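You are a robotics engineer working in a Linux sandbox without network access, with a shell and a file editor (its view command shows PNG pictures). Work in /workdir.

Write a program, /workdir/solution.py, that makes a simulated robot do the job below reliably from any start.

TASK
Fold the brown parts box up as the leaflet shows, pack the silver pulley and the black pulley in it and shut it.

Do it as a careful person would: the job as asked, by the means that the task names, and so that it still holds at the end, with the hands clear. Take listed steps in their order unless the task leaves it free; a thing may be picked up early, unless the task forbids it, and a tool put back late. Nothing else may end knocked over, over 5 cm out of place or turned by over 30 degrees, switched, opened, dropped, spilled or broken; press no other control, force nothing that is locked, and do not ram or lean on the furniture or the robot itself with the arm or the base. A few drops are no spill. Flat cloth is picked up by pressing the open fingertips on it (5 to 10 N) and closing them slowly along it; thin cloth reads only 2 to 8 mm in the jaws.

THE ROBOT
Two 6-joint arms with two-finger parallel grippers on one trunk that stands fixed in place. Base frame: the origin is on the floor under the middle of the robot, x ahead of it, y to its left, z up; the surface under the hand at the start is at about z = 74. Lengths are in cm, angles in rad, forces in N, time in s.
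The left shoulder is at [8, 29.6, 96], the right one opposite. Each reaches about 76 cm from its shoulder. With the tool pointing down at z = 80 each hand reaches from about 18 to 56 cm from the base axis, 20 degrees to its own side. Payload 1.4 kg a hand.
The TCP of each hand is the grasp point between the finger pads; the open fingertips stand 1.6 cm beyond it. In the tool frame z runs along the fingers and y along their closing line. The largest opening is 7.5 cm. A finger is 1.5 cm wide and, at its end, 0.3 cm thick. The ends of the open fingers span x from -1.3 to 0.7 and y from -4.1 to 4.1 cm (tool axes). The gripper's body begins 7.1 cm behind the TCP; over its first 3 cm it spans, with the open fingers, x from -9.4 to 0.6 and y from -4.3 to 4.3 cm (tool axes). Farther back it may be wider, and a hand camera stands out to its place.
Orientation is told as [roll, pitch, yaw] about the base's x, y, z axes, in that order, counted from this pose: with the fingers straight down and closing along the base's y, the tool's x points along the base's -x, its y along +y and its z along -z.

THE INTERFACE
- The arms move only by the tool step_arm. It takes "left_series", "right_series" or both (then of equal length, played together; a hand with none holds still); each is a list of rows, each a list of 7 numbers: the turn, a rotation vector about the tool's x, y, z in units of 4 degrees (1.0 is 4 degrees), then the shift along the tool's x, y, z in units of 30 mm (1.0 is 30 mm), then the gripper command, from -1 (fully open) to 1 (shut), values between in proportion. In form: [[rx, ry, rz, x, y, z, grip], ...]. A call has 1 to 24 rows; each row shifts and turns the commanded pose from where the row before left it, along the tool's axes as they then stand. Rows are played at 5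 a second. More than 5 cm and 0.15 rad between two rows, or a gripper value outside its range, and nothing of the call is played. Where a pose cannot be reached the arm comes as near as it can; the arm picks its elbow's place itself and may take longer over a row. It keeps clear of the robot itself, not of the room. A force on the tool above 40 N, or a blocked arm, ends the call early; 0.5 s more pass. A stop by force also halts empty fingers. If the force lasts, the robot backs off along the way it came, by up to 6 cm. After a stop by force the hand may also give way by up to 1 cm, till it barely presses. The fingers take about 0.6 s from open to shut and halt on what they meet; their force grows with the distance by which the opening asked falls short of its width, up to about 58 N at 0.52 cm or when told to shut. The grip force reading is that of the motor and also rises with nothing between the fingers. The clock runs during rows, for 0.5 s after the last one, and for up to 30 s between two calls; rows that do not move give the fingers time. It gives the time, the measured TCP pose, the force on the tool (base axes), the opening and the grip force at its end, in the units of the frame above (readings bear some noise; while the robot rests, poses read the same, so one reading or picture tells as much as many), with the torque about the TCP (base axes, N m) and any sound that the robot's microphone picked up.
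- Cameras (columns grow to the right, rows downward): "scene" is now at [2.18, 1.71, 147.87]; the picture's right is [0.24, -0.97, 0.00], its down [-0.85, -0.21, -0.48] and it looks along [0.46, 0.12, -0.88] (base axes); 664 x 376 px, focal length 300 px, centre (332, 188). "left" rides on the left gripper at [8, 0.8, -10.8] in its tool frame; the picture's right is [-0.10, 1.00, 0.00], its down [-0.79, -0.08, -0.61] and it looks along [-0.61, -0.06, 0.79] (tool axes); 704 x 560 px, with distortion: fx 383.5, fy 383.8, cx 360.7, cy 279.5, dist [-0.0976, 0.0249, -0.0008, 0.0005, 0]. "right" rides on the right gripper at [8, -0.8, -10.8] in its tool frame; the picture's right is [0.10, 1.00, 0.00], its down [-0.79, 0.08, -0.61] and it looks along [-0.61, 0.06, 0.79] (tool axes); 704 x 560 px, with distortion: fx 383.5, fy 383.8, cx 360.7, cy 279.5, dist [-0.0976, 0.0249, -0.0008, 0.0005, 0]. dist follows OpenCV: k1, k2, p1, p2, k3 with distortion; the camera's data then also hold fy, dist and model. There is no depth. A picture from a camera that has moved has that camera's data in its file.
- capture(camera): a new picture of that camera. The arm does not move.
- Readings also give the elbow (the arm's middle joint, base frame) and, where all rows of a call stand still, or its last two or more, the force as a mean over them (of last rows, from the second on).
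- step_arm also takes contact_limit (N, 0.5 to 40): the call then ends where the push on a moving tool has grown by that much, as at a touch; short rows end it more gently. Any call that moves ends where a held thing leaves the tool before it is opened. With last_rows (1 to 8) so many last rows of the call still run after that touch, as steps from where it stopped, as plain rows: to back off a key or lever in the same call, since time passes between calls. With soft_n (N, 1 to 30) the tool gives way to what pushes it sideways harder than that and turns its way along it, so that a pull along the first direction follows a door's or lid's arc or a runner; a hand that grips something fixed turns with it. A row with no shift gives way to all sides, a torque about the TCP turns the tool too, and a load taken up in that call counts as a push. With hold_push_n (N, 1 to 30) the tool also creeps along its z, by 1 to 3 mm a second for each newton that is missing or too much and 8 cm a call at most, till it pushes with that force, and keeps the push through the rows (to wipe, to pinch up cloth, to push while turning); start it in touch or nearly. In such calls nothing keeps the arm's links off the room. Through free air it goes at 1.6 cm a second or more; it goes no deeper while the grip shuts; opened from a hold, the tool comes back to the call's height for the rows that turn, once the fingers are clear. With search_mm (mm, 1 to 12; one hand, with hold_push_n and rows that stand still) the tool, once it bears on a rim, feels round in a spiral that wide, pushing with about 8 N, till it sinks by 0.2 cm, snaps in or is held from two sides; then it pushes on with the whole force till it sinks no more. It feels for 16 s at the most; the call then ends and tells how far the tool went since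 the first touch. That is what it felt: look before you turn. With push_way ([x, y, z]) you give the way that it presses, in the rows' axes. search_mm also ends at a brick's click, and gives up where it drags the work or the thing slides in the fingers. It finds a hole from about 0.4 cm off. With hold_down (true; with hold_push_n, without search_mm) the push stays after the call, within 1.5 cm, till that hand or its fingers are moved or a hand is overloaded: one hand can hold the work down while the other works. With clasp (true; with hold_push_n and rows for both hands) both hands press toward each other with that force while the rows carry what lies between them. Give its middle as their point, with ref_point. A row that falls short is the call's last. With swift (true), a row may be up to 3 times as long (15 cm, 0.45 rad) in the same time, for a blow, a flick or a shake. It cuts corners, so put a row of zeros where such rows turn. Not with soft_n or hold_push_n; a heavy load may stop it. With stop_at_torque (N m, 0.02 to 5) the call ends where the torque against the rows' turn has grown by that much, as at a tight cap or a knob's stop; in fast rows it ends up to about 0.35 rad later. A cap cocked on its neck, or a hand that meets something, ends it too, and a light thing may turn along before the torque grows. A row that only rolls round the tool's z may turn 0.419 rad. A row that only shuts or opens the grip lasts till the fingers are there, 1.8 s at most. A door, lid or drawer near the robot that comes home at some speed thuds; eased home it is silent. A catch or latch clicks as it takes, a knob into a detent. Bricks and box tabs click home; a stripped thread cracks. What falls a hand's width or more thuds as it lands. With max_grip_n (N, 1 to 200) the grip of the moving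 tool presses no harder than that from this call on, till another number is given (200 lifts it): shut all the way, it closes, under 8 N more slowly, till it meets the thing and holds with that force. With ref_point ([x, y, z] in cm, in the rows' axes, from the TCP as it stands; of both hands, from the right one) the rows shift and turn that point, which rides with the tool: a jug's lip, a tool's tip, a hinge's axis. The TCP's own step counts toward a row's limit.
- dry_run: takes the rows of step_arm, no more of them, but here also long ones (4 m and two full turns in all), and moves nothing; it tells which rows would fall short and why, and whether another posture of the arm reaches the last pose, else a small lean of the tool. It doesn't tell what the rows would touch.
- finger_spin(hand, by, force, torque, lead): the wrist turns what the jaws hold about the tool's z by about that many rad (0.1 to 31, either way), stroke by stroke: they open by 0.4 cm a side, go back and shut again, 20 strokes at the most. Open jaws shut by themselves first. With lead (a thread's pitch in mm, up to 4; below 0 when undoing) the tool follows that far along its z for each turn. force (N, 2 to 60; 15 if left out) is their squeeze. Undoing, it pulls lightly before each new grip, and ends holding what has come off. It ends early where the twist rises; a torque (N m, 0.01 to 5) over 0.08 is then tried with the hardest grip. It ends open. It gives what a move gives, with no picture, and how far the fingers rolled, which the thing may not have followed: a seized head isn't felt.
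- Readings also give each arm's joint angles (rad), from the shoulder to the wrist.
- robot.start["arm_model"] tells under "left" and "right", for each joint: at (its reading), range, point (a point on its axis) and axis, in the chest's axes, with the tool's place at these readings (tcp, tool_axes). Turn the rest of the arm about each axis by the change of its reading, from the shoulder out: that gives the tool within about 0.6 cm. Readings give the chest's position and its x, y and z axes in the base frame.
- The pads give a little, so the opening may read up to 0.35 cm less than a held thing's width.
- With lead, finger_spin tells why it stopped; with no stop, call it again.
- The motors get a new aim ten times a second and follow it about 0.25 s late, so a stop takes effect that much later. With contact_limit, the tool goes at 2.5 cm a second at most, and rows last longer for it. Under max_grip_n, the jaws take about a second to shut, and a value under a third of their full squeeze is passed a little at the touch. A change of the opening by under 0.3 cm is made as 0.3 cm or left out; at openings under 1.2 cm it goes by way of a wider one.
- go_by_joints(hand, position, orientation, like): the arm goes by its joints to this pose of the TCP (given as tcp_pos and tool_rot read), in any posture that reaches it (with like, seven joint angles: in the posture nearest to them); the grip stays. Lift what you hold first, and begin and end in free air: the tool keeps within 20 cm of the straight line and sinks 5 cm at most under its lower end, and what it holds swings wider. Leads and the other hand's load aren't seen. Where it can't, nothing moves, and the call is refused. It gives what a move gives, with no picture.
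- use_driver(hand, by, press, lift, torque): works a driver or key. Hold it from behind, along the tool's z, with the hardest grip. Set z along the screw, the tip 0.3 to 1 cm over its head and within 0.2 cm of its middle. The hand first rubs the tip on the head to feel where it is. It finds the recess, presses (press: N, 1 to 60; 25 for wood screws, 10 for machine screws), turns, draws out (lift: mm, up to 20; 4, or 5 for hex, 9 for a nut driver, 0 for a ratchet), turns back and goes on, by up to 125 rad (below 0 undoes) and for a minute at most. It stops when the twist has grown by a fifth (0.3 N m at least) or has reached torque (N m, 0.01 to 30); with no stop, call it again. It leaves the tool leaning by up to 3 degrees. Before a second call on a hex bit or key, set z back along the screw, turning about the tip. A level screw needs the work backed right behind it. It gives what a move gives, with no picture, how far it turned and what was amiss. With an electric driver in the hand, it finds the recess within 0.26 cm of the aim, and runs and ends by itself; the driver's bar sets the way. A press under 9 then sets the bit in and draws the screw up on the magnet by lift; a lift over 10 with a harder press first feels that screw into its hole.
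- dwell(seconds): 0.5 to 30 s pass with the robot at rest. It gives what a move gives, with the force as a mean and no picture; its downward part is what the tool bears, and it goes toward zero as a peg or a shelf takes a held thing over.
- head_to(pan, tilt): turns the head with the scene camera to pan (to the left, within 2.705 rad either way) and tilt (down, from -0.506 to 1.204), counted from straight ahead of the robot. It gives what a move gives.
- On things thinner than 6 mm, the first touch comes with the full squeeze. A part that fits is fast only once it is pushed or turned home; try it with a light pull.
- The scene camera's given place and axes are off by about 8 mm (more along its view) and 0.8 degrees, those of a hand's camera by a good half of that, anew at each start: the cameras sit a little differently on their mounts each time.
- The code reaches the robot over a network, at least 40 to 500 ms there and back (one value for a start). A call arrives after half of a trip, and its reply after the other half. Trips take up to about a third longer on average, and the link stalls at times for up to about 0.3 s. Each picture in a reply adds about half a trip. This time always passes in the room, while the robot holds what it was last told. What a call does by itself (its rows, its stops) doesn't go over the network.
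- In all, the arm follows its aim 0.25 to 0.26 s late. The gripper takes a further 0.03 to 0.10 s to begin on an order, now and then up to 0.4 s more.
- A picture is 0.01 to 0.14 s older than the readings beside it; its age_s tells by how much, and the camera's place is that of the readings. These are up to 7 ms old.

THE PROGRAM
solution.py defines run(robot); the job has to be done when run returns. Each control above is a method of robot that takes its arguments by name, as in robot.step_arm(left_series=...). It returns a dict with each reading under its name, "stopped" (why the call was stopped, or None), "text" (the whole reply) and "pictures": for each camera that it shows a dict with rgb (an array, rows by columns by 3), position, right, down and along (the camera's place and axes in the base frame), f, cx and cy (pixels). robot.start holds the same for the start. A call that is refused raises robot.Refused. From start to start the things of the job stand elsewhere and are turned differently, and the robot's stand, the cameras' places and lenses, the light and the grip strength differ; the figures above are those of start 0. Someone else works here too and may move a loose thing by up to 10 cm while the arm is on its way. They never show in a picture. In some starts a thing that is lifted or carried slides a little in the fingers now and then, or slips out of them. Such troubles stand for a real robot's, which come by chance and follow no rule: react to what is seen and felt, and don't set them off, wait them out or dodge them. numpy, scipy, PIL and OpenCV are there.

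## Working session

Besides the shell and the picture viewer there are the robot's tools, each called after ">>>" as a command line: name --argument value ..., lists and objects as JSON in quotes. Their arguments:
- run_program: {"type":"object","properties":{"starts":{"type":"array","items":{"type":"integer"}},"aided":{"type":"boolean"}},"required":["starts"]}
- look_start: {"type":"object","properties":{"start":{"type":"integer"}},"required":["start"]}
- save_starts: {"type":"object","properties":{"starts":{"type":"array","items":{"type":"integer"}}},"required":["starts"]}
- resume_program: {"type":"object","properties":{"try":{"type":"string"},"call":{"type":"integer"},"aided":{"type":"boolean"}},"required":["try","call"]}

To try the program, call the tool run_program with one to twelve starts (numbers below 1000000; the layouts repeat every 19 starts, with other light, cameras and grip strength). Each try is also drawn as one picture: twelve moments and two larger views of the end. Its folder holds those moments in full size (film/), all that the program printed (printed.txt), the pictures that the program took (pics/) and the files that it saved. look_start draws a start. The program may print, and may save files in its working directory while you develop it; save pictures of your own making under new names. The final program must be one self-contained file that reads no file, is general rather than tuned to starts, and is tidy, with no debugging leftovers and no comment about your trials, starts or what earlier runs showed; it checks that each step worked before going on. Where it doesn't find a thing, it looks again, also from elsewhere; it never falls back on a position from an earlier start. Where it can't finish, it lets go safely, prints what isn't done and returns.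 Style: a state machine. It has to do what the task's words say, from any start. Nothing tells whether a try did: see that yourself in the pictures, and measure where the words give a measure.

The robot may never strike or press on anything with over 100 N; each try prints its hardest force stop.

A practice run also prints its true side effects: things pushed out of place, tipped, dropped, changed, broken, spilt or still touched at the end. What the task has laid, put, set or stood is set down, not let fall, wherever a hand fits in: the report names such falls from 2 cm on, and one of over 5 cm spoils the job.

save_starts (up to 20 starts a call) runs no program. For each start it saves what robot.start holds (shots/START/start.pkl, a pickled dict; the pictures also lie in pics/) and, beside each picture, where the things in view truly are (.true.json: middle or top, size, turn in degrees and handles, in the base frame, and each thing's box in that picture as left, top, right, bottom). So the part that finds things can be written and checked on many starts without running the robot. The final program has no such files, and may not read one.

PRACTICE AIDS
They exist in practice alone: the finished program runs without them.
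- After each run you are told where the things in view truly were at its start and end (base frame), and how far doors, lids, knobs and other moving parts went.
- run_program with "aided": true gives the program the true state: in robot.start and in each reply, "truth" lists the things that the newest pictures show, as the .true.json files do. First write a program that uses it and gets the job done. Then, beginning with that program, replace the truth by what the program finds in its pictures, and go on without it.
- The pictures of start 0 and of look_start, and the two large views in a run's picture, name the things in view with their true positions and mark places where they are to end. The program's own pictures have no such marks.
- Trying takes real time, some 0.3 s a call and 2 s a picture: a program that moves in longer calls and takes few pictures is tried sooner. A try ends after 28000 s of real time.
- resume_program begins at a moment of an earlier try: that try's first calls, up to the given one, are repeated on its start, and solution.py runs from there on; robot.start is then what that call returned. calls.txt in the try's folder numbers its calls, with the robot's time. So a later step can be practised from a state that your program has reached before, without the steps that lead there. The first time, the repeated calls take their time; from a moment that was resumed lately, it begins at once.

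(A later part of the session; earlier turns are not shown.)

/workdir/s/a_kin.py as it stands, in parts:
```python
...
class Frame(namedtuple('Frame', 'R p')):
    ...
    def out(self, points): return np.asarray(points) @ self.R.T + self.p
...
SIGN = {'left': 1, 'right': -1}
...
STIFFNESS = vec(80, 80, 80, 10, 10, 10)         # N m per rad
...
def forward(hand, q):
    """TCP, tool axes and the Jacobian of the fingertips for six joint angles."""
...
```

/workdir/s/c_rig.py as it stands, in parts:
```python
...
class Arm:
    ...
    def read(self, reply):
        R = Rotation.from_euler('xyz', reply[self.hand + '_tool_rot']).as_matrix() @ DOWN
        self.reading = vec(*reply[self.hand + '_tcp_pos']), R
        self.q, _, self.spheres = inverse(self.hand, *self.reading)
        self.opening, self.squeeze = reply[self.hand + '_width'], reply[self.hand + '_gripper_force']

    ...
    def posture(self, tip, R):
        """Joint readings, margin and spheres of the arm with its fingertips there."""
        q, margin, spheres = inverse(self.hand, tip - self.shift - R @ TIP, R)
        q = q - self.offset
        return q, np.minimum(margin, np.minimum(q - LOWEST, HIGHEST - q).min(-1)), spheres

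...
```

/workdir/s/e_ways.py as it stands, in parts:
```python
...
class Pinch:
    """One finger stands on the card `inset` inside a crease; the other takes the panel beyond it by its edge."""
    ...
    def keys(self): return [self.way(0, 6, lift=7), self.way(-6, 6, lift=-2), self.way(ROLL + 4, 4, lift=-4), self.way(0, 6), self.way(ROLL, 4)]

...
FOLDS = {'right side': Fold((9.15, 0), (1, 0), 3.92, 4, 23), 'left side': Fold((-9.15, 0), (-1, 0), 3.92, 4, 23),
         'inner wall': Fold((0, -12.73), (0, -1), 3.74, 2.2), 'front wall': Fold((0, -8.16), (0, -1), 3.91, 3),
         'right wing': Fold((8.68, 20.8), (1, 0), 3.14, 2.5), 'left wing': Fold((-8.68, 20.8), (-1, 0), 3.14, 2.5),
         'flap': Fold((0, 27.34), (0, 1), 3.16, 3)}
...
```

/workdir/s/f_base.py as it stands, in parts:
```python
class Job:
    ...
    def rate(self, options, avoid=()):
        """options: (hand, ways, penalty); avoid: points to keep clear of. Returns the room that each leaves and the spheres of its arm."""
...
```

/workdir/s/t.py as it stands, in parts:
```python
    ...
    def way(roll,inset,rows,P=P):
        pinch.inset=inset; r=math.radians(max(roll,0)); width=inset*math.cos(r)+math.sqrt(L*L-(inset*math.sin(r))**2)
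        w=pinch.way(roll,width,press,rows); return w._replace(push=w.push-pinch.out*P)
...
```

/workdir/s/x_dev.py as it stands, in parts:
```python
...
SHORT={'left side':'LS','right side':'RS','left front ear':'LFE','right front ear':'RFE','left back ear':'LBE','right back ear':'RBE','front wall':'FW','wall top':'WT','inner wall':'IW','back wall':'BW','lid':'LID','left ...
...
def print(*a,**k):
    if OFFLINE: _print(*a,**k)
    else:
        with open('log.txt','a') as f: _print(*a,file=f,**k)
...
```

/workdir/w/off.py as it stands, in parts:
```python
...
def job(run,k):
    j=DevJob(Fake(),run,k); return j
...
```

>>> resume_program --try "176_start24" --call 164 --aided true

```text
start 24: the program ran to its end; ended at 712 s after 110 calls; force stops 0; side effects: none; picture: runs/178_start24/film.png
truly, at the start (base frame, cm): brown parts box middle [40.6, 9.6, 74.1], turned -15.0 degrees; silver pulley middle [52.7, -13.5, 75.3], turned 71.0 degrees; brown parts box inside top [40.6, 9.7, 74.3], turned -15.0 degrees; black pulley middle [32.7, -10.7, 75.3], turned -24.0 degrees; brown parts box left side middle [29.9, 12.5, 74.1], turned to 0.0 degrees (shut 90.0, open 0.0); brown parts box left back ear middle [32.6, 22.2, 74.1], turned to 0.0 degrees (shut 90.0, open 0.0); brown parts box back wall middle [43.3, 19.3, 74.1], turned to -0.0 degrees (shut 90.0, open 0.0); brown parts box left lid wing middle [36.1, 31.5, 74.1], turned to 0.0 degrees (shut 90.0, open 0.0); brown parts box lid middle [45.8, 28.6, 74.1], turned to 0.0 degrees (shut 90.0, open 0.0); brown parts box left front ear middle [27.2, 2.6, 74.1], turned to 0.0 degrees (shut 90.0, open 0.0); brown parts box front wall middle [37.9, -0.2, 74.1], turned to -0.0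 degrees (shut 90.0, open 0.0); brown parts box right side middle [51.3, 6.6, 74.1], turned to 0.0 degrees (shut 90.0, open 0.0); brown parts box right back ear middle [54.0, 16.3, 74.1], turned to 0.0 degrees (shut 90.0, open 0.0); brown parts box wall top middle [37.3, -2.4, 74.1], turned to 0.0 degrees (shut 90.0, open 0.0); brown parts box inner wall middle [36.7, -4.6, 74.1], turned to 0.0 degrees (shut 90.0, open 0.0); brown parts box right lid wing middle [55.7, 26.1, 74.1], turned to 0.0 degrees (shut 90.0, open 0.0)
truly, at the end (base frame, cm): brown parts box middle [42.0, 9.7, 74.2], turned -12.0 degrees; silver pulley middle [29.4, -24.0, 75.3], turned 71.0 degrees; brown parts box inside top [42.0, 9.9, 74.3], turned -12.0 degrees; black pulley middle [41.1, -23.9, 75.3], turned -24.0 degrees; brown parts box left lid wing middle [36.0, 31.3, 74.2], turned to 0.1 degrees (shut 90.0, open 0.0); brown parts box left back ear middle [33.1, 21.8, 74.2], turned to 0.2 degrees (shut 90.0, open 0.0); brown parts box lid middle [45.9, 29.0, 74.1], turned to 0.0 degrees (shut 90.0, open 0.0); brown parts box lid flap middle [47.8, 38.0, 74.2], turned to 0.1 degrees (shut 90.0, open 0.0); brown parts box back wall middle [44.0, 19.6, 74.2], turned to -0.0 degrees (shut 90.0, open 0.0); brown parts box left side middle [31.1, 11.9, 74.2], turned to 0.1 degrees (shut 90.0, open 0.0); brown parts box right lid wing middle [55.9, 27.3, 74.2], turned to 0.9 degrees (shut 90.0, open 0.0); brown parts box right back ear middle [54.8, 17.3, 74.2], turned to 0.1 degrees (shut 90.0, open 0.0); brown parts box left front ear middle [29.1, 1.9, 74.2], turned to 0.3 degrees (shut 90.0, open 0.0); brown parts box right side middle [52.9, 7.5, 74.2], turned to 0.1 degrees (shut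 90.0, open 0.0); brown parts box front wall middle [39.9, -0.2, 74.2], turned to 0.2 degrees (shut 90.0, open 0.0); brown parts box wall top middle [39.5, -2.5, 74.2], turned to 0.0 degrees (shut 90.0, open 0.0)
truly, parts that move: brown parts box left side turns from 90 (shut) to 0 (open) degrees: 0 at the start, 0 to 2.7 on the way, 0.1 at the end; brown parts box left back ear turns from 90 (shut) to 0 (open) degrees: 0 at the start, 0 to 0.2 on the way, 0.2 at the end; brown parts box back wall turns from 90 (shut) to 0 (open) degrees: -0 at the start, -0.3 to 0.2 on the way, -0 at the end; brown parts box left lid wing turns from 90 (shut) to 0 (open) degrees: 0 at the start, 0 to 5.6 on the way, 0.1 at the end; brown parts box lid turns from 90 (shut) to 0 (open) degrees: 0 at the start, -0.2 to 0.2 on the way, 0 at the end; brown parts box left front ear turns from 90 (shut) to 0 (open) degrees: 0 at the start, 0 to 0.4 on the way, 0.3 at the end; brown parts box front wall turns from 90 (shut) to 0 (open) degrees: -0 at the start, -0 to 0.4 on the way, 0.2 at the end; brown parts box right side turns from 90 (shut) to 0 (open) degrees: 0 at the start, 0 to 4.2 on the way, 0.1 at the end
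```

```bash
cd /workdir; d=$(ls -d runs/* | tail -1); echo $d; grep -h "POP\|pinch\|Error" $d/log.txt $d/printed.txt | cut -c1-280
```

```text
runs/178_start24
164 pinch right side left [9.15 4.   0.3 ] 0.0 
POP RS {}  0(i2.81 g1 e0.0 F25) 0(i2.48 g0 e-2.1 F29) 1(i2.09 g14 e-3.5 F27) 4(i1.21 g8 e-4.2 F29) | 0(i0.99 g0 e-4.6 F26) rest 0.1
POP {'r0': -7, 'r1': 2, 'P': 11} the move was cut short (stopped in row 1 (left hand): the arm was blocked (hand on somethi
185 pinch right side left [9.15 4.   0.3 ] 0.0 
188 pinch left side left [-9.15  4.    0.3 ] 0.0 
POP LS {}  0(i2.89 g3 e1.7 F28) 0(i2.41 g2 e-1.0 F20) 0(i1.98 g4 e-4.0 F21) 3(i1.44 g6 e-4.9 F19) | 0(i0.96 g0 e-5.2 F16) rest 0.4
POP LS {'r0': -7, 'r1': 2, 'P': 11}  0(i2.87 g3 e2.3 F27) 0(i2.31 g0 e0.8 F22) 0(i1.92 g1 e-2.3 F15) 0(i1.38 g2 e-5.4 F13) | rest 0.0
211 pinch right wing left [ 8.68 18.3   0.3 ] 0.0 
POP RW {}  0(i2.81 g2 e-1.1 F24) 0(i2.35 g0 e-2.1 F24) 2(i2.24 g17 e-4.0 F28) 7(i1.46 g14 e-4.1 F25) | 0(i0.98 g0 e-3.9 F20) rest 0.2
POP RW {'r0': -7, 'r1': 2, 'P': 11}  0(i2.90 g3 e0.4 F23) 0(i2.39 g0 e-0.0 F23) 0(i2.03 g0 e-3.0 F21) 5(i1.75 g23 e-3.3 F24) | 1(i1.08 g0 e-3.8 F20) rest 0.9
252 pinch left wing left [-8.68 23.3   0.3 ] 22.0 
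POP LW {}  0(i2.98 g2 e2.0 F24) 0(i2.46 g2 e-1.0 F19) 1(i2.09 g10 e-2.7 F15) 6(i1.66 g13 e-2.9 F21) | 0(i1.02 g0 e-3.8 F17) rest 0.1
POP LW {'r0': -7, 'r1': 2, 'P': 11}  0(i2.89 g2 e2.4 F25) 0(i2.39 g4 e1.2 F22) 0(i1.79 g0 e-1.9 F17) 0(i1.50 g3 e-4.5 F15) | rest 0.1
```

```bash
cd /workdir; sed -n 58,112p s/a_kin.py; cat > w/o3.py <<'E'
exec(open('/workdir/w/off.py').read())
j=job('176_start24',164)
def give(h,w):
    a=j.arms[h]; q,m,_=a.posture(j.box.out(w.tip),j.box.R@w.R); p=j.box.R@w.push
    return forward(h,q)[2].T@np.r_[p,np.cross(j.box.R@w.at,p)]/100/STIFFNESS,m
for n in ('right side','left side','flap'):
  f=FOLDS[n]
  for h in SIGN:
    for flip in (0,1):
        for pitch in (-24,-12,0,12,22):
            p=Pinch(f,h,0,flip,pitch); p.inset=1.5; out=''
            if j.rate([(h,p.keys(),0)])[0][0]<0.08: continue
            for r,P in ((1,0),(1,9),(15,9),(30,9)):
                w=p.way(r,f.length+1.5,26); g,m=give(h,w._replace(push=w.push-p.out*P)); out+=' %s'%g[3:]
            print(SHORT[n],h[0],flip,pitch,out)
E
python3 w/o3.py
```

```text
# ---------------------------------------------------------------- arm kinematics

SIGN = {'left': 1, 'right': -1}
OTHER = {'left': 'right', 'right': 'left'}
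LOWEST = vec(-2.583, -1.536, 0.035, -1.536, 0.035, -2.059)
HIGHEST = vec(3.019, 2.059, 3.054, 1.536, 3.107, 2.059)
STIFFNESS = vec(80, 80, 80, 10, 10, 10)         # N m per rad
UPPER_ARM, FOREARM, ELBOW_BEND, WRIST = 26.4, math.hypot(24.5, 6), math.atan2(6, 24.5), 7.4
FLANGE_TO_TCP = vec(-4.4, 0, -16.63)
TIP = vec(-0.27, 0, 1.82)                       # end of the fingers in the tool frame
APEX = vec(0.52, 0, 1.5)                        # the corner of a fingertip that the hand camera sees
# Spheres (x, y, z, radius; tool frame) round a hand, and the radii along the forearm and wrist.
HAND = np.array([[-.4, 1, -.39, 1.19], [-4.47, 1.73, -5.44, 1.03], [-2.13, 4.88, -6.69, 1.34], [-6.83, 4.81, -9.3, .3],
                 [-6.24, 1.21, -17.13, 5.43], [9.8, 1.2, -11.6, 1.7], [2.35, .47, -12.92, 1.4]])
HAND = np.r_[HAND, HAND * [1, -1, 1, 1]]
RADII = np.r_[HAND[:, 3], 5, 4.5, 4, 4, 4, 4.09, 3.37, 3.43]
BULK = np.r_[HAND[:, 2] < -6, [True] * 8]       # the spheres that are not on the fingers


def shoulder(hand): return vec(6, 30 * SIGN[hand], 96)


def forward(hand, q):
    """TCP, tool axes and the Jacobian of the fingertips for six joint angles."""
    s = SIGN[hand]
    A = rot_z(-s * q[0])
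    across, points = A[:, 1], [shoulder(hand), shoulder(hand) + 2 * A[:, 0]]
    for angle, link in ((q[1], (0, 0, UPPER_ARM)), (q[2] - math.pi / 2, (24.5, 0, 6)), (q[3] - math.pi / 2, (0, 0, -WRIST))):
        A = A @ rot_y(angle)
        points.append(points[-1] + A @ link)
    B = A @ rot_x(s * (q[4] - math.pi / 2)) @ rot_z(s * q[5])
    tcp, R = points[4] + B @ FLANGE_TO_TCP, B @ DOWN
    axes = np.array([-s * Z, across, across, across, s * A[:, 0], s * B[:, 2]])
    return tcp, R, np.c_[np.cross(axes, tcp + R @ TIP - np.array(points + points[4:])), axes].T


def inverse(hand, tcp, R):
    """Joint angles, their margin to the limits and the arm's spheres, for one pose or an array of poses."""
    s, A = SIGN[hand], R @ DOWN
    flange = tcp - A @ FLANGE_TO_TCP
    W = flange - shoulder(hand)
    azimuth = np.arctan2(W[..., 1], W[..., 0])
    c, n = np.cos(azimuth), np.sin(azimuth)
    ahead = c[..., None] * A[..., 0, :] + n[..., None] * A[..., 1, :]
    aside = c[..., None] * A[..., 1, :] - n[..., None] * A[..., 0, :]
    tilt = np.arctan2(ahead[..., 2], A[..., 2, 2])
    r, z = np.hypot(W[..., 0], W[..., 1]) - 2 + WRIST * np.sin(tilt), W[..., 2] + WRIST * np.cos(tilt)
    span = np.hypot(r, z)
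    bend = np.arccos(np.clip((span ** 2 - UPPER_ARM ** 2 - FOREARM ** 2) / (2 * UPPER_ARM * FOREARM), -1, 1))
    lift = np.arctan2(r, z) - np.arctan2(FOREARM * np.sin(bend), UPPER_ARM + FOREARM * np.cos(bend))
    q = np.stack([-s * azimuth, lift, bend + ELBOW_BEND, tilt - lift - bend - ELBOW_BEND + math.pi,
                  math.pi / 2 - s * np.arcsin(np.clip(aside[..., 2], -1, 1)), s * np.arctan2(aside[..., 0], aside[..., 1])], -1)
    margin = np.minimum(np.minimum(q - LOWEST, HIGHEST - q).min(-1), (UPPER_ARM + FOREARM - span) / 10)

    def point(r, z): return shoulder(hand) + np.stack([(r + 2) * c, (r + 2) * n, z], -1)
RS l 0 -24  [-0.05  0.13 -0.03] [0.18 0.09 0.  ] [0.29 0.06 0.02] [0.4  0.03 0.04]
RS l 0 -12  [-0.08  0.04 -0.02] [ 0.15 -0.01  0.02] [ 0.26 -0.04  0.04] [ 0.37 -0.07  0.05]
RS l 1 0  [-0.07  0.14  0.  ] [ 0.16  0.11 -0.04] [ 0.28  0.08 -0.05] [ 0.39  0.04 -0.07]
RS l 1 12  [-0.06  0.23 -0.01] [ 0.16  0.21 -0.05] [ 0.27  0.18 -0.07] [ 0.38  0.14 -0.08]
RS l 1 22  [-0.07  0.3  -0.03] [ 0.14  0.29 -0.06] [ 0.24  0.26 -0.08] [ 0.34  0.22 -0.09]
LS l 0 0  [0.07 0.1  0.01] [-0.15  0.16  0.05] [-0.26  0.16  0.06] [-0.37  0.15  0.08]
LS l 0 12  [0.09 0.21 0.02] [-0.13  0.24  0.06] [-0.24  0.23  0.08] [-0.35  0.2   0.09]
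LS l 0 22  [0.08 0.29 0.04] [-0.13  0.3   0.07] [-0.23  0.28  0.09] [-0.33  0.24  0.1 ]
LS l 1 -24  [0.09 0.09 0.02] [-0.12  0.15 -0.01] [-0.24  0.16 -0.03] [-0.36  0.16 -0.05]
LS l 1 -12  [ 0.04 -0.01  0.01] [-0.17  0.07 -0.03] [-0.28  0.09 -0.05] [-0.39  0.1  -0.06]
LS r 0 -24  [ 0.21 -0.04  0.04] [ 0.13  0.12 -0.  ] [ 0.07  0.2  -0.02] [-0.02  0.27 -0.04]
FL l 0 -24  [ 0.12  0.1  -0.03] [ 0.2  -0.05  0.01] [ 0.22 -0.14  0.03] [ 0.22 -0.22  0.05]
FL l 0 -12  [-0.01  0.07 -0.02] [ 0.07 -0.09  0.02] [ 0.08 -0.17  0.04] [ 0.07 -0.25  0.06]
FL l 0 0  [-0.14  0.04 -0.  ] [-0.07 -0.12  0.03] [-0.06 -0.19  0.05] [-0.08 -0.27  0.07]
FL l 0 12  [-0.27  0.01  0.01] [-0.21 -0.15  0.05] [-0.21 -0.2   0.06] [-0.22 -0.26  0.08]
```

```bash
cd /workdir; wc -l s/*.py; cat s/h_fold.py
```

```text
   141 s/a_kin.py
    89 s/b_box.py
   243 s/c_rig.py
   294 s/d_eye.py
   193 s/e_ways.py
   230 s/f_base.py
   195 s/g_ready.py
   287 s/h_fold.py
    90 s/j_lid.py
   113 s/k_states.py
    42 s/t.py
   106 s/x_dev.py
  2023 total
    # ---- folding

    def pinch_at(self, name):
        fold = FOLDS[name]
        pinches = [Pinch(fold, hand, along, flip, pitch) for hand in SIGN for along in np.linspace(-fold.slack, fold.slack, 5)
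                   for flip in (0, 1) for pitch in (-24, -12, 0, 12, 22)]
        avoid = Shape(self.angles).rims(without=[name] + ['front wall'] * (name == 'inner wall'))
        pinch = pinches[self.pick([(p.hand, p.keys(), 0.25 * abs(p.R[2, 0])) for p in pinches], 'the ' + name, avoid)]
        self.note('pinch', name, pinch.hand, pinch.point, math.degrees(math.asin(pinch.R[2, 0])))
        self.rig.park(OTHER[pinch.hand])
        return pinch

    def hover(self, hand, way, height=10, close_look=True):
        planned = self.box
        self.approach(hand, way, height)
        self.sense(hand if close_look else None)
        if apart(self.box, planned) > 2.5:
            raise Setback('the box has moved')

    def inspect(self, name):
        """Look along a panel from above, and find the angles of its crease and of those that it carries anew."""
        options = [(hand, [Pinch(FOLDS[name], hand, 0, flip, pitch).way(0, 6, lift=8)], 0.002 * abs(pitch)) for hand in SIGN for flip in (0, 1) for pitch in (-24, -12, 0, 12, 22)]
        hand, ways, _ = options[self.pick(options, 'the ' + name, self.obstacles(), 0)]
        self.rig.park(OTHER[hand])
        self.approach(hand, ways[0])
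        self.sense(hand, [(crease, -50 if crease in EARS else -1, 112) for crease in NAMES if CARRIES[NAMES.index(name), NAMES.index(crease)]]
                   + [('wall top', -1, 80)] * (name == 'inner wall'))

    def reach_out(self, name):
        """How far beyond its crease a panel reaches, with what it carries."""
        shape, fold = Shape(self.angles), FOLDS[name]
        carried = CARRIES[NAMES.index(name)][RIM_PANEL] & ~np.isin(RIM_PANEL, [NAMES.index(ear) for ear in EARS]) & (np.abs(RIM[:, 1] + 16.7) > 0.15)
        return float(((shape.points()[carried, :2] - fold.point) @ fold.outward).max())

    def land(self, pinch, name, roll, wide, press):
        """Come down astride the panel and stand the inner finger on the card."""
        aside = pinch.out * np.clip(pinch.inset + self.reach_out(name) + 0.8 - wide, 0, 1.5)
        above = [pinch.way(-2.3, wide, lift=lift) for lift in (7, 1)]
        self.hover(pinch.hand, above[0]._replace(tip=above[0].tip + aside))
        self.steer(pinch.hand, [above[1]._replace(tip=above[1].tip + aside), pinch.way(-2.3, wide, lift=0.6, rows=2)], (1, 1, 0), 3, max_grip_n=200)
        self.move(pinch.hand, [pinch.way(-2.3, wide, 0, 2), pinch.way(roll, wide, press, 4)])

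    def leave_pinch(self, pinch, name, roll, width, press, also=()):
        wide = min(OPEN, max(6.3, width + 1))
        self.move(pinch.hand, [pinch.way(roll, width + 0.3, press, jaws=min(OPEN, width + 1)), pinch.way(roll, wide, press * 0.8, 2),
                               pinch.way(roll, wide, 0, 5), pinch.way(roll * 0.8, wide, lift=3.5), pinch.way(0, wide, lift=7)], max_grip_n=200)
        self.sense(pinch.hand, [(name, -1, 112), *also] + [('wall top', -1, 45)] * (name == 'inner wall'))

    def bite(self, name):
        """Take a flat panel between its cut edge and its crease and roll the hand, far enough for the panel to stay off the mat."""
        pinch, press = self.pinch_at(name), 26
        hand, arm, length = pinch.hand, self.arms[pinch.hand], pinch.edge(max(self.angle(name), 0))[0]
        pinch.inset = 2.4
        wide, clear = pinch.inset + length, self.reach_out(name) + 0.7 - length

        def sliding(aside, lift, push=NONE, rows=1):
            way = pinch.tilted(1.5 * self.dip, wide, lift=lift)
            return Way(way.tip + pinch.out * aside, way.R, wide, push, rows)
        self.hover(hand, pinch.way(0, wide, lift=7))
        self.steer(hand, [sliding(clear, 5), sliding(clear, 1.2), sliding(clear, 1.2, rows=2)], max_grip_n=200)
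        self.move(hand, [sliding(clear, 0, -Z * 3, 4), sliding(-0.5, 0, -Z * 3 - pinch.out * 3, 5)])
        for dip in self.dip + vec(0, -0.1, 0.08, -0.18):
            if self.catch_crease(pinch, length, dip, press):
                ways = [pinch.way(roll, length, press, 2, jaws=length - 0.9) for roll in range(0, ROLL + 1, 4)]
                self.move(hand, [way._replace(push=way.push - 9 * pinch.out) for way in ways])
                break
        if arm.squeeze > 10:
            self.rig.wait(12)
        self.note('held', name, self.arms[hand].opening)
        self.leave_pinch(pinch, name, ROLL * (arm.squeeze > 10), length, press)

    def catch_crease(self, pinch, length, dip, press):
        """Slide the inner finger up to the crease under a light load, then press it in and squeeze. Tells whether it holds there."""
        hand, arm, ways = pinch.hand, self.arms[pinch.hand], []
        for width in np.linspace(length + 2.4, length + 0.03, 9):
            pinch.inset = width - length + 0.4
            ways.append(pinch.tilted(dip, width, 13, rows=1 if ways else 4))
        self.move(hand, ways + [pinch.tilted(0.8 * dip, width, press, 5)], max_grip_n=30)
        self.move(hand, [pinch.tilted(0.8 * dip, width, press, rows, length - 0.9) for rows in (4, 2)], max_grip_n=23)
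        self.note('catch', float(dip), length - arm.opening, arm.squeeze)
        if 0.08 < length - arm.opening < 0.44 and arm.squeeze > 14:
            return True
        self.move(hand, [pinch.tilted(dip, length, 0, 4), pinch.tilted(dip, length + 1, lift=0.7, rows=3)], max_grip_n=200)
        pinch.inset = 1.7
        self.move(hand, [pinch.tilted(dip, length + 2.4, lift=0.7, rows=3), pinch.tilted(1.5 * dip, length + 2.4, 3, 3)])
        return False

    def lift(self, name, angle):
        """Bend up a panel that is too low to slide along a finger. Its edge sticks to the outer pad, and the jaws close
        faster than it comes, so that the slipping inner finger keeps up the squeeze."""
        pinch, now, press = self.pinch_at(name), self.angle(name), 25
        hand, arm, reach, (out, height) = pinch.hand, self.arms[pinch.hand], self.reach_out(name), pinch.edge(now)
        pinch.inset = 6.9 - reach
        self.land(pinch, name, -1, OPEN, press)
        for roll in (-1, 3):
            self.move(hand, [pinch.way(roll, min(arm.opening, pinch.inset + out), press, rows, pinch.inset + out - 2) for rows in (4, 2)], max_grip_n=11)
        height, arm.width, ways = height + 0.25, arm.opening, []
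        now, inset = pinch.holding(roll, arm.opening + 0.2, height), pinch.inset
        self.note('holding', now, pinch.inset, height)
        for share in np.linspace(0.08, 1, 12):
            pinch.inset = max(0.3, inset - self.slip * share)
            roll, width = pinch.touching(now + share * (angle - now), height)
            ways.append(pinch.way(min(roll, ROLL), width - 0.2, press))
        self.move(hand, ways, max_grip_n=30)
        self.rig.wait(12)
        self.note('held', name, self.arms[hand].opening, self.arms[hand].squeeze)
        self.leave_pinch(pinch, name, min(roll, ROLL), width, press)

    def bend(self, name, angle):
        """Bend a steep panel over to that angle and hold it there, so that the crease sets."""
        pinch, now, press = self.pinch_at(name), min(self.angle(name), 88), 25
        hand, reach, height = pinch.hand, max(self.reach_out(name), 0.3), pinch.edge(now)[1] - 0.4
        pinch.inset = np.clip(6.9 - reach, 0.9, 5.3)
        self.land(pinch, name, 3, min(OPEN, pinch.inset + reach + 1), press)
        short = pinch.fingertip_short()
        bears = pinch.fold.load and short < 1 and angle > 140
        steps = pinch.course(now, height, min(angle, 140) if bears or short >= 1 else angle)
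        for stage in np.array_split(steps, 4):
            self.move(hand, [pinch.way(roll, width, press, 2) for roll, width in stage], max_grip_n=200)
        roll, width = steps[-1]
        if bears:
            self.move(hand, [pinch.bearing(140 + share * (angle - 140), short, roll * (1 - 0.8 * share), width + 0.5 * share, -pinch.fold.load * (Z + 0.2 * pinch.out), 3)
                             for share in (0.2, 0.4, 0.6, 0.8, 1, 1)])
        self.rig.wait(15)
        self.note('held', name, self.arms[hand].opening, self.arms[hand].squeeze)
        self.move(hand, [pinch.way(roll, width + 0.3, press, 10 if bears else 1)])
        ears = [ear for ear in EARS if bears and ear.startswith(name[:4])]
        self.angles.update(dict.fromkeys(ears, -22))
        self.leave_pinch(pinch, name, roll, width, press, [(ear, -50, 5) for ear in ears])

    dip, slip = 0.34, 1.2

    def crease(self, name, goal, most):
        """Work on a panel till it stays at the goal angle, bending it no farther than `most`."""
        for _ in range(10):
            if self.angle(name) >= goal:
                return
            if self.angle(name) < 9:
                self.bite(name)
            elif self.angle(name) < 42:
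                self.lift(name, min(most, 85))
            else:
                self.bend(name, most)
            self.mark(name)
        raise Setback(f'the {name} does not stay up')

    def fold_ear(self, name, goal=150):
        """Sweep an ear round with the shut fingertips and hold it there. Its side wall is leant out before,
        so that the ear clears the floor, and is set upright again once both its ears are in."""
        side, start = name.split()[0] + ' side', min(self.angles[name], 60) - (25 if self.angles[name] < 20 else 35)
        last = all(self.angles[ear] > 60 for ear in EARS if ear != name and ear.startswith(name[:4]))
        sweeps = [Sweep(name, hand, R, follow) for hand in SIGN for R, _ in upright_tools((0, 14, 25)) for follow in (0, 0.3, 0.6)]
        options = [(s.hand, [s.way(start, lift=6)] + [s.way(a) for a in (start, 20, 80, goal)], s.penalty()) for s in sweeps]
        i, (holder, hold) = self.pick_with_holder(options, [(x, y) for x in (-4, 4) for y in (-12, -4, 4, 14, 22)], 'the ' + name)
        sweep, hand, way = sweeps[i], sweeps[i].hand, sweeps[i].way
        self.note('ear', hand, holder, hold.tip, sweep.R[:, 2], sweep.R[:, 0], sweep.follow, options[i][2])
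        self.rig.park(hand)
        self.hold_down(holder, hold, 12)
        self.hover(hand, way(start, lift=6))
        self.steer(hand, [sweep.at_side(120, 1, lift=3.5), sweep.at_side(120, 1, rows=4)], max_grip_n=200)
        self.steer(hand, [sweep.at_side(95, 1, rows=3)])
        self.move(hand, [sweep.at_side(66, 1, 0.7, rows=6), sweep.at_side(66, 1, 0.7, rows=2)])
        self.move(hand, [sweep.at_side(105, 1, rows=3), sweep.at_side(105, 1, lift=3.5), way(start, lift=5)])
        self.steer(hand, [way(start, rows=5)])
        for stage in np.array_split(np.linspace(start, goal, 30), 5):
            self.steer(hand, [way(a, 0.7) for a in stage], axes=(0.5, 0.5, 0.5))
        self.move(hand, [way(goal, 0.7, rows=2)])
        self.rig.wait(10)
        self.note('held', name)
        self.move(hand, [way(a, height=1.2) for a in np.linspace(goal, 45, 10)] + [way(45, lift=5)])
        if last:
            self.steer(hand, [sweep.at_side(50, -1, lift=4), sweep.at_side(50, -1, rows=4)])
            self.steer(hand, [sweep.at_side(80, -1, rows=4)])
            self.move(hand, [sweep.at_side(98, -1, 2, rows=5), sweep.at_side(98, -1, 2, rows=4)])
            self.move(hand, [sweep.at_side(65, -1, rows=4), sweep.at_side(65, -1, lift=4), way(45, lift=6)])
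        self.let_go(holder)
        self.angles[side] = 89 if last else 80
        self.sense(hand, [(name, -50, 115), (side, 65, 98)])

    def crease_top(self):
        """Push the inner wall upright, take it by its root and roll the hand, so that the narrow wall top stands up too."""
        name, press = 'inner wall', 32
        pinch = self.pinch_at(name)
        hand, arm, pinch.inset = pinch.hand, self.arms[pinch.hand], 2.2
        span, wide = pinch.inset + CARD / 2, min(OPEN, pinch.inset + self.reach_out(name) + 0.8)
        self.land(pinch, name, -20 / wide, wide, press / 2)
        self.move(hand, [pinch.way(-17 / w, w, press / 2, 2) for w in np.linspace(wide - 0.5, span, 6)] + [pinch.way(-20 / span, span, press, 3)])
        self.move(hand, [pinch.way(-20 / span, span, press, jaws=0), pinch.way(-20 / span, span, press, 4, jaws=0)], max_grip_n=28)
        for roll in (-4, 0, 4, 8, 12, 16, 24, 32, 40):
            span, pinch.inset = arm.opening, arm.opening + 0.3
            self.move(hand, [pinch.way(roll, span, press, 2, jaws=0)] * 2)
        self.rig.wait(10)
        self.note('held', name, arm.opening)
        self.move(hand, [pinch.way(roll, span, press * roll / 60, 2, jaws=0) for roll in (30, 20, 12)])
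        tip = pinch.way(12, span).tip
        self.move(hand, [Way(tip + Z * dz, about(pinch.axis, 12) @ pinch.R, width, rows=3) for dz, width in ((0.2, 1.5), (1, 3), (2, 5), (8, 5))], max_grip_n=200)
        self.sense(hand, [('inner wall', 0, 100), ('wall top', 20, 55)])

    def swing_front(self, angle=58):
        """Take the hem by its faces and swing the front wall up by it, while the other hand holds the box down."""
        now, top, hem = self.angles['front wall'], self.angles['wall top'], self.angle('inner wall')
        clamps = [Clamp(hand, yaw, pitch, x) for hand in SIGN for yaw in (0, 180) for pitch in (-30, -20, -10, 0, 12, 24) for x in (-4, -2, 0, 2, 4)]
        options = [(c.hand, [c.astride(now, top, hem, 4, 6)] + [c.astride(wall, top, hem, 4) for wall in (now, 35, angle)], 0.002 * abs(c.x) + 0.1 * abs(c.R[2, 0])) for c in clamps]
        i, (holder, hold) = self.pick_with_holder(options, [(0, y) for y in (0, 3.5, 11, 15)], 'the hem')
        clamp, hand = clamps[i], clamps[i].hand
        self.note('swing', hand, clamp.x, clamp.R[:, 0], hold.tip, hold.R[:, 0])
        self.rig.park(hand)
        self.hold_down(holder, hold, 24)
        self.hover(hand, clamp.astride(now, top, hem, 4, 6))
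        self.steer(hand, [clamp.astride(now, top, hem, 4, 3.5, 3)], max_grip_n=200)
        self.steer(hand, [clamp.astride(now, top, hem, 4, rows=4)])
        self.move(hand, [clamp.astride(now, top, hem, 0, rows=8)], max_grip_n=30)
        for stage in np.array_split(np.linspace(now + 4, angle, 12), 4):
            self.steer(hand, [clamp.astride(wall, top, hem, 0, 0, 2, np.interp(wall, (8, 25, 35, angle), (0, 13, 13, 6))) for wall in stage], axes=(0.5, 0.5, 0.5))
        self.rig.wait(12)
        self.note('held', 'front wall', self.arms[hand].opening)
        held = 0.12 < self.arms[hand].opening < 0.6
        self.move(hand, [clamp.astride(wall, top, hem, 0, rows=2) for wall in np.linspace(angle, 30, 5)])
        self.move(hand, [clamp.astride(30, top, hem, 4, rows=4), clamp.astride(30, top, hem, 4, 7)], max_grip_n=200)
        self.let_go(holder)
        self.sense(None, [('front wall', 20, 45)] if held else [])

    def plan_lock(self):
        """A clamp for the front wall, and how the other hand holds the box down."""
        clamps = [Clamp(hand, yaw, pitch, x) for hand in SIGN for yaw in (0, 180) for pitch in (-30, -20, -10, 0, 12, 24) for x in (-5, -2.5, 0, 2.5, 5)]
        pressing = self.worth(self.rate([(c.hand, [c.way(90, lean, 1, back=-4) for lean in (0, -22)], 0.0) for c in clamps])[0], 0.0)
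        options = [(c.hand, [c.before(5), c.way(90, 50, 5), c.way(90, 0, 1)], max(0, COMFORT - worth) + 0.002 * abs(c.x)) for c, worth in zip(clamps, pressing)]
        holds = self.holds([(0, y) for y in (0, 3.5, 11, 15)])
        worth, choice = self.best_pair(options, holds, (), Shape(self.angles).rims())
        return worth, choice and (clamps[choice[0]], holds[choice[1]][1][1])

    def raise_front(self, clamp):
        hand = clamp.hand
        self.hover(hand, clamp.before(5))
        self.steer(hand, [clamp.before(1.5, 4)], max_grip_n=200)
        self.steer(hand, [clamp.before(0, 3)])
        self.move(hand, [clamp.way(25, 50, OPEN, rows=5, height=3)])
        for stage in np.array_split(np.linspace(35, 100, 15), 5):
            self.steer(hand, [clamp.way(a, max(0, 80 - a), OPEN, heading(a + 90) * min(4, (a - 25) / 5)) for a in stage])
        self.steer(hand, [clamp.way(100, lean, OPEN, Y * 6, height=2.9) for lean in (10, 20, 30, 40, 45)])
        self.steer(hand, [clamp.on_hem(self.angle('inner wall') - 30, Y * 6, 8)])

    def roll_hem(self, clamp):
        """Close the jaws on the front wall and the hem. Where the tabs catch on the floor, the inner finger draws them up."""
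        hand, arm, hem = clamp.hand, self.arms[clamp.hand], self.angle('inner wall')
        for stage in np.array_split(np.linspace(hem, 176, 15), 5):
            self.steer(hand, [clamp.on_hem(a, Y * 4 - Z * np.interp(a, (hem, hem + 25, 155), (0, 3, 0))) for a in stage], axes=(1, 0.3, 0.6), max_grip_n=15)
            if arm.opening > arm.width + 1.2:
                raise Setback('the hem does not go over the ears')
        for lean, squeeze in ((0, 15), (9, 26), (15, 36)):
            self.move(hand, [clamp.shut(lean, Y * 2 + Z * lean / 5), clamp.shut(0, Y * 2)], max_grip_n=squeeze)
            if arm.opening < 1.15:
                break
        else:
            raise Setback('the inner wall does not come up to the ears')

    def press_hem(self, clamp):
        """Lean the squeezing jaws inward, so that the inner finger draws the hem down. Tells whether its tabs clicked home."""
        clicks = self.rig.clicks
        for lean, squeeze, press in ((-18, 26, 20), (-22, 34, 25), (-22, 46, 28)):
            self.move(clamp.hand, [clamp.shut(0, Y * 2 - Z * press / 2)], max_grip_n=10)
            self.move(clamp.hand, [clamp.shut(0, Y * 2 - Z * press / 2), clamp.shut(lean / 2, Y * 2 - Z * press), clamp.shut(lean, Y * 2 - Z * press)], max_grip_n=squeeze)
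            if self.rig.clicks >= clicks + 2:
                return True
        return False

    def lock(self):
        """Stand the front wall up and roll the hem down over the ears, while the other hand holds the box; then press the tabs home."""
        clamp, hold = self.choose(self.plan_lock, 'the front wall', 0.08)
        hand, holder, arm = clamp.hand, OTHER[clamp.hand], self.arms[clamp.hand]
        self.note('clamp', hand, clamp.x, clamp.R[:, 0], hold.tip, hold.R[:, 0])
        self.rig.park(hand)
        self.hold_down(holder, hold, 22)
        self.raise_front(clamp)
        self.mark('upright')
        self.roll_hem(clamp)
        self.let_go(holder)
        self.rig.park(holder)
        self.mark('clamped')
        locked = self.press_hem(clamp)
        self.move(hand, [clamp.shut(-10, -Z * 5)._replace(width=arm.opening + 2)], max_grip_n=200)
        self.move(hand, [clamp.way(90, 0, arm.opening + 0.5, rows=3), clamp.way(90, 0, arm.opening + 1, back=7)])
        self.angles.update(dict.fromkeys(('front wall', 'wall top', 'inner wall', 'left front ear', 'right front ear', 'left side', 'right side'), 90))
        if not locked:
            self.angles.update({'front wall': 60, 'wall top': 55, 'inner wall': 65})
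            raise Setback('the tabs have not clicked home')
        self.sense(hand)
```

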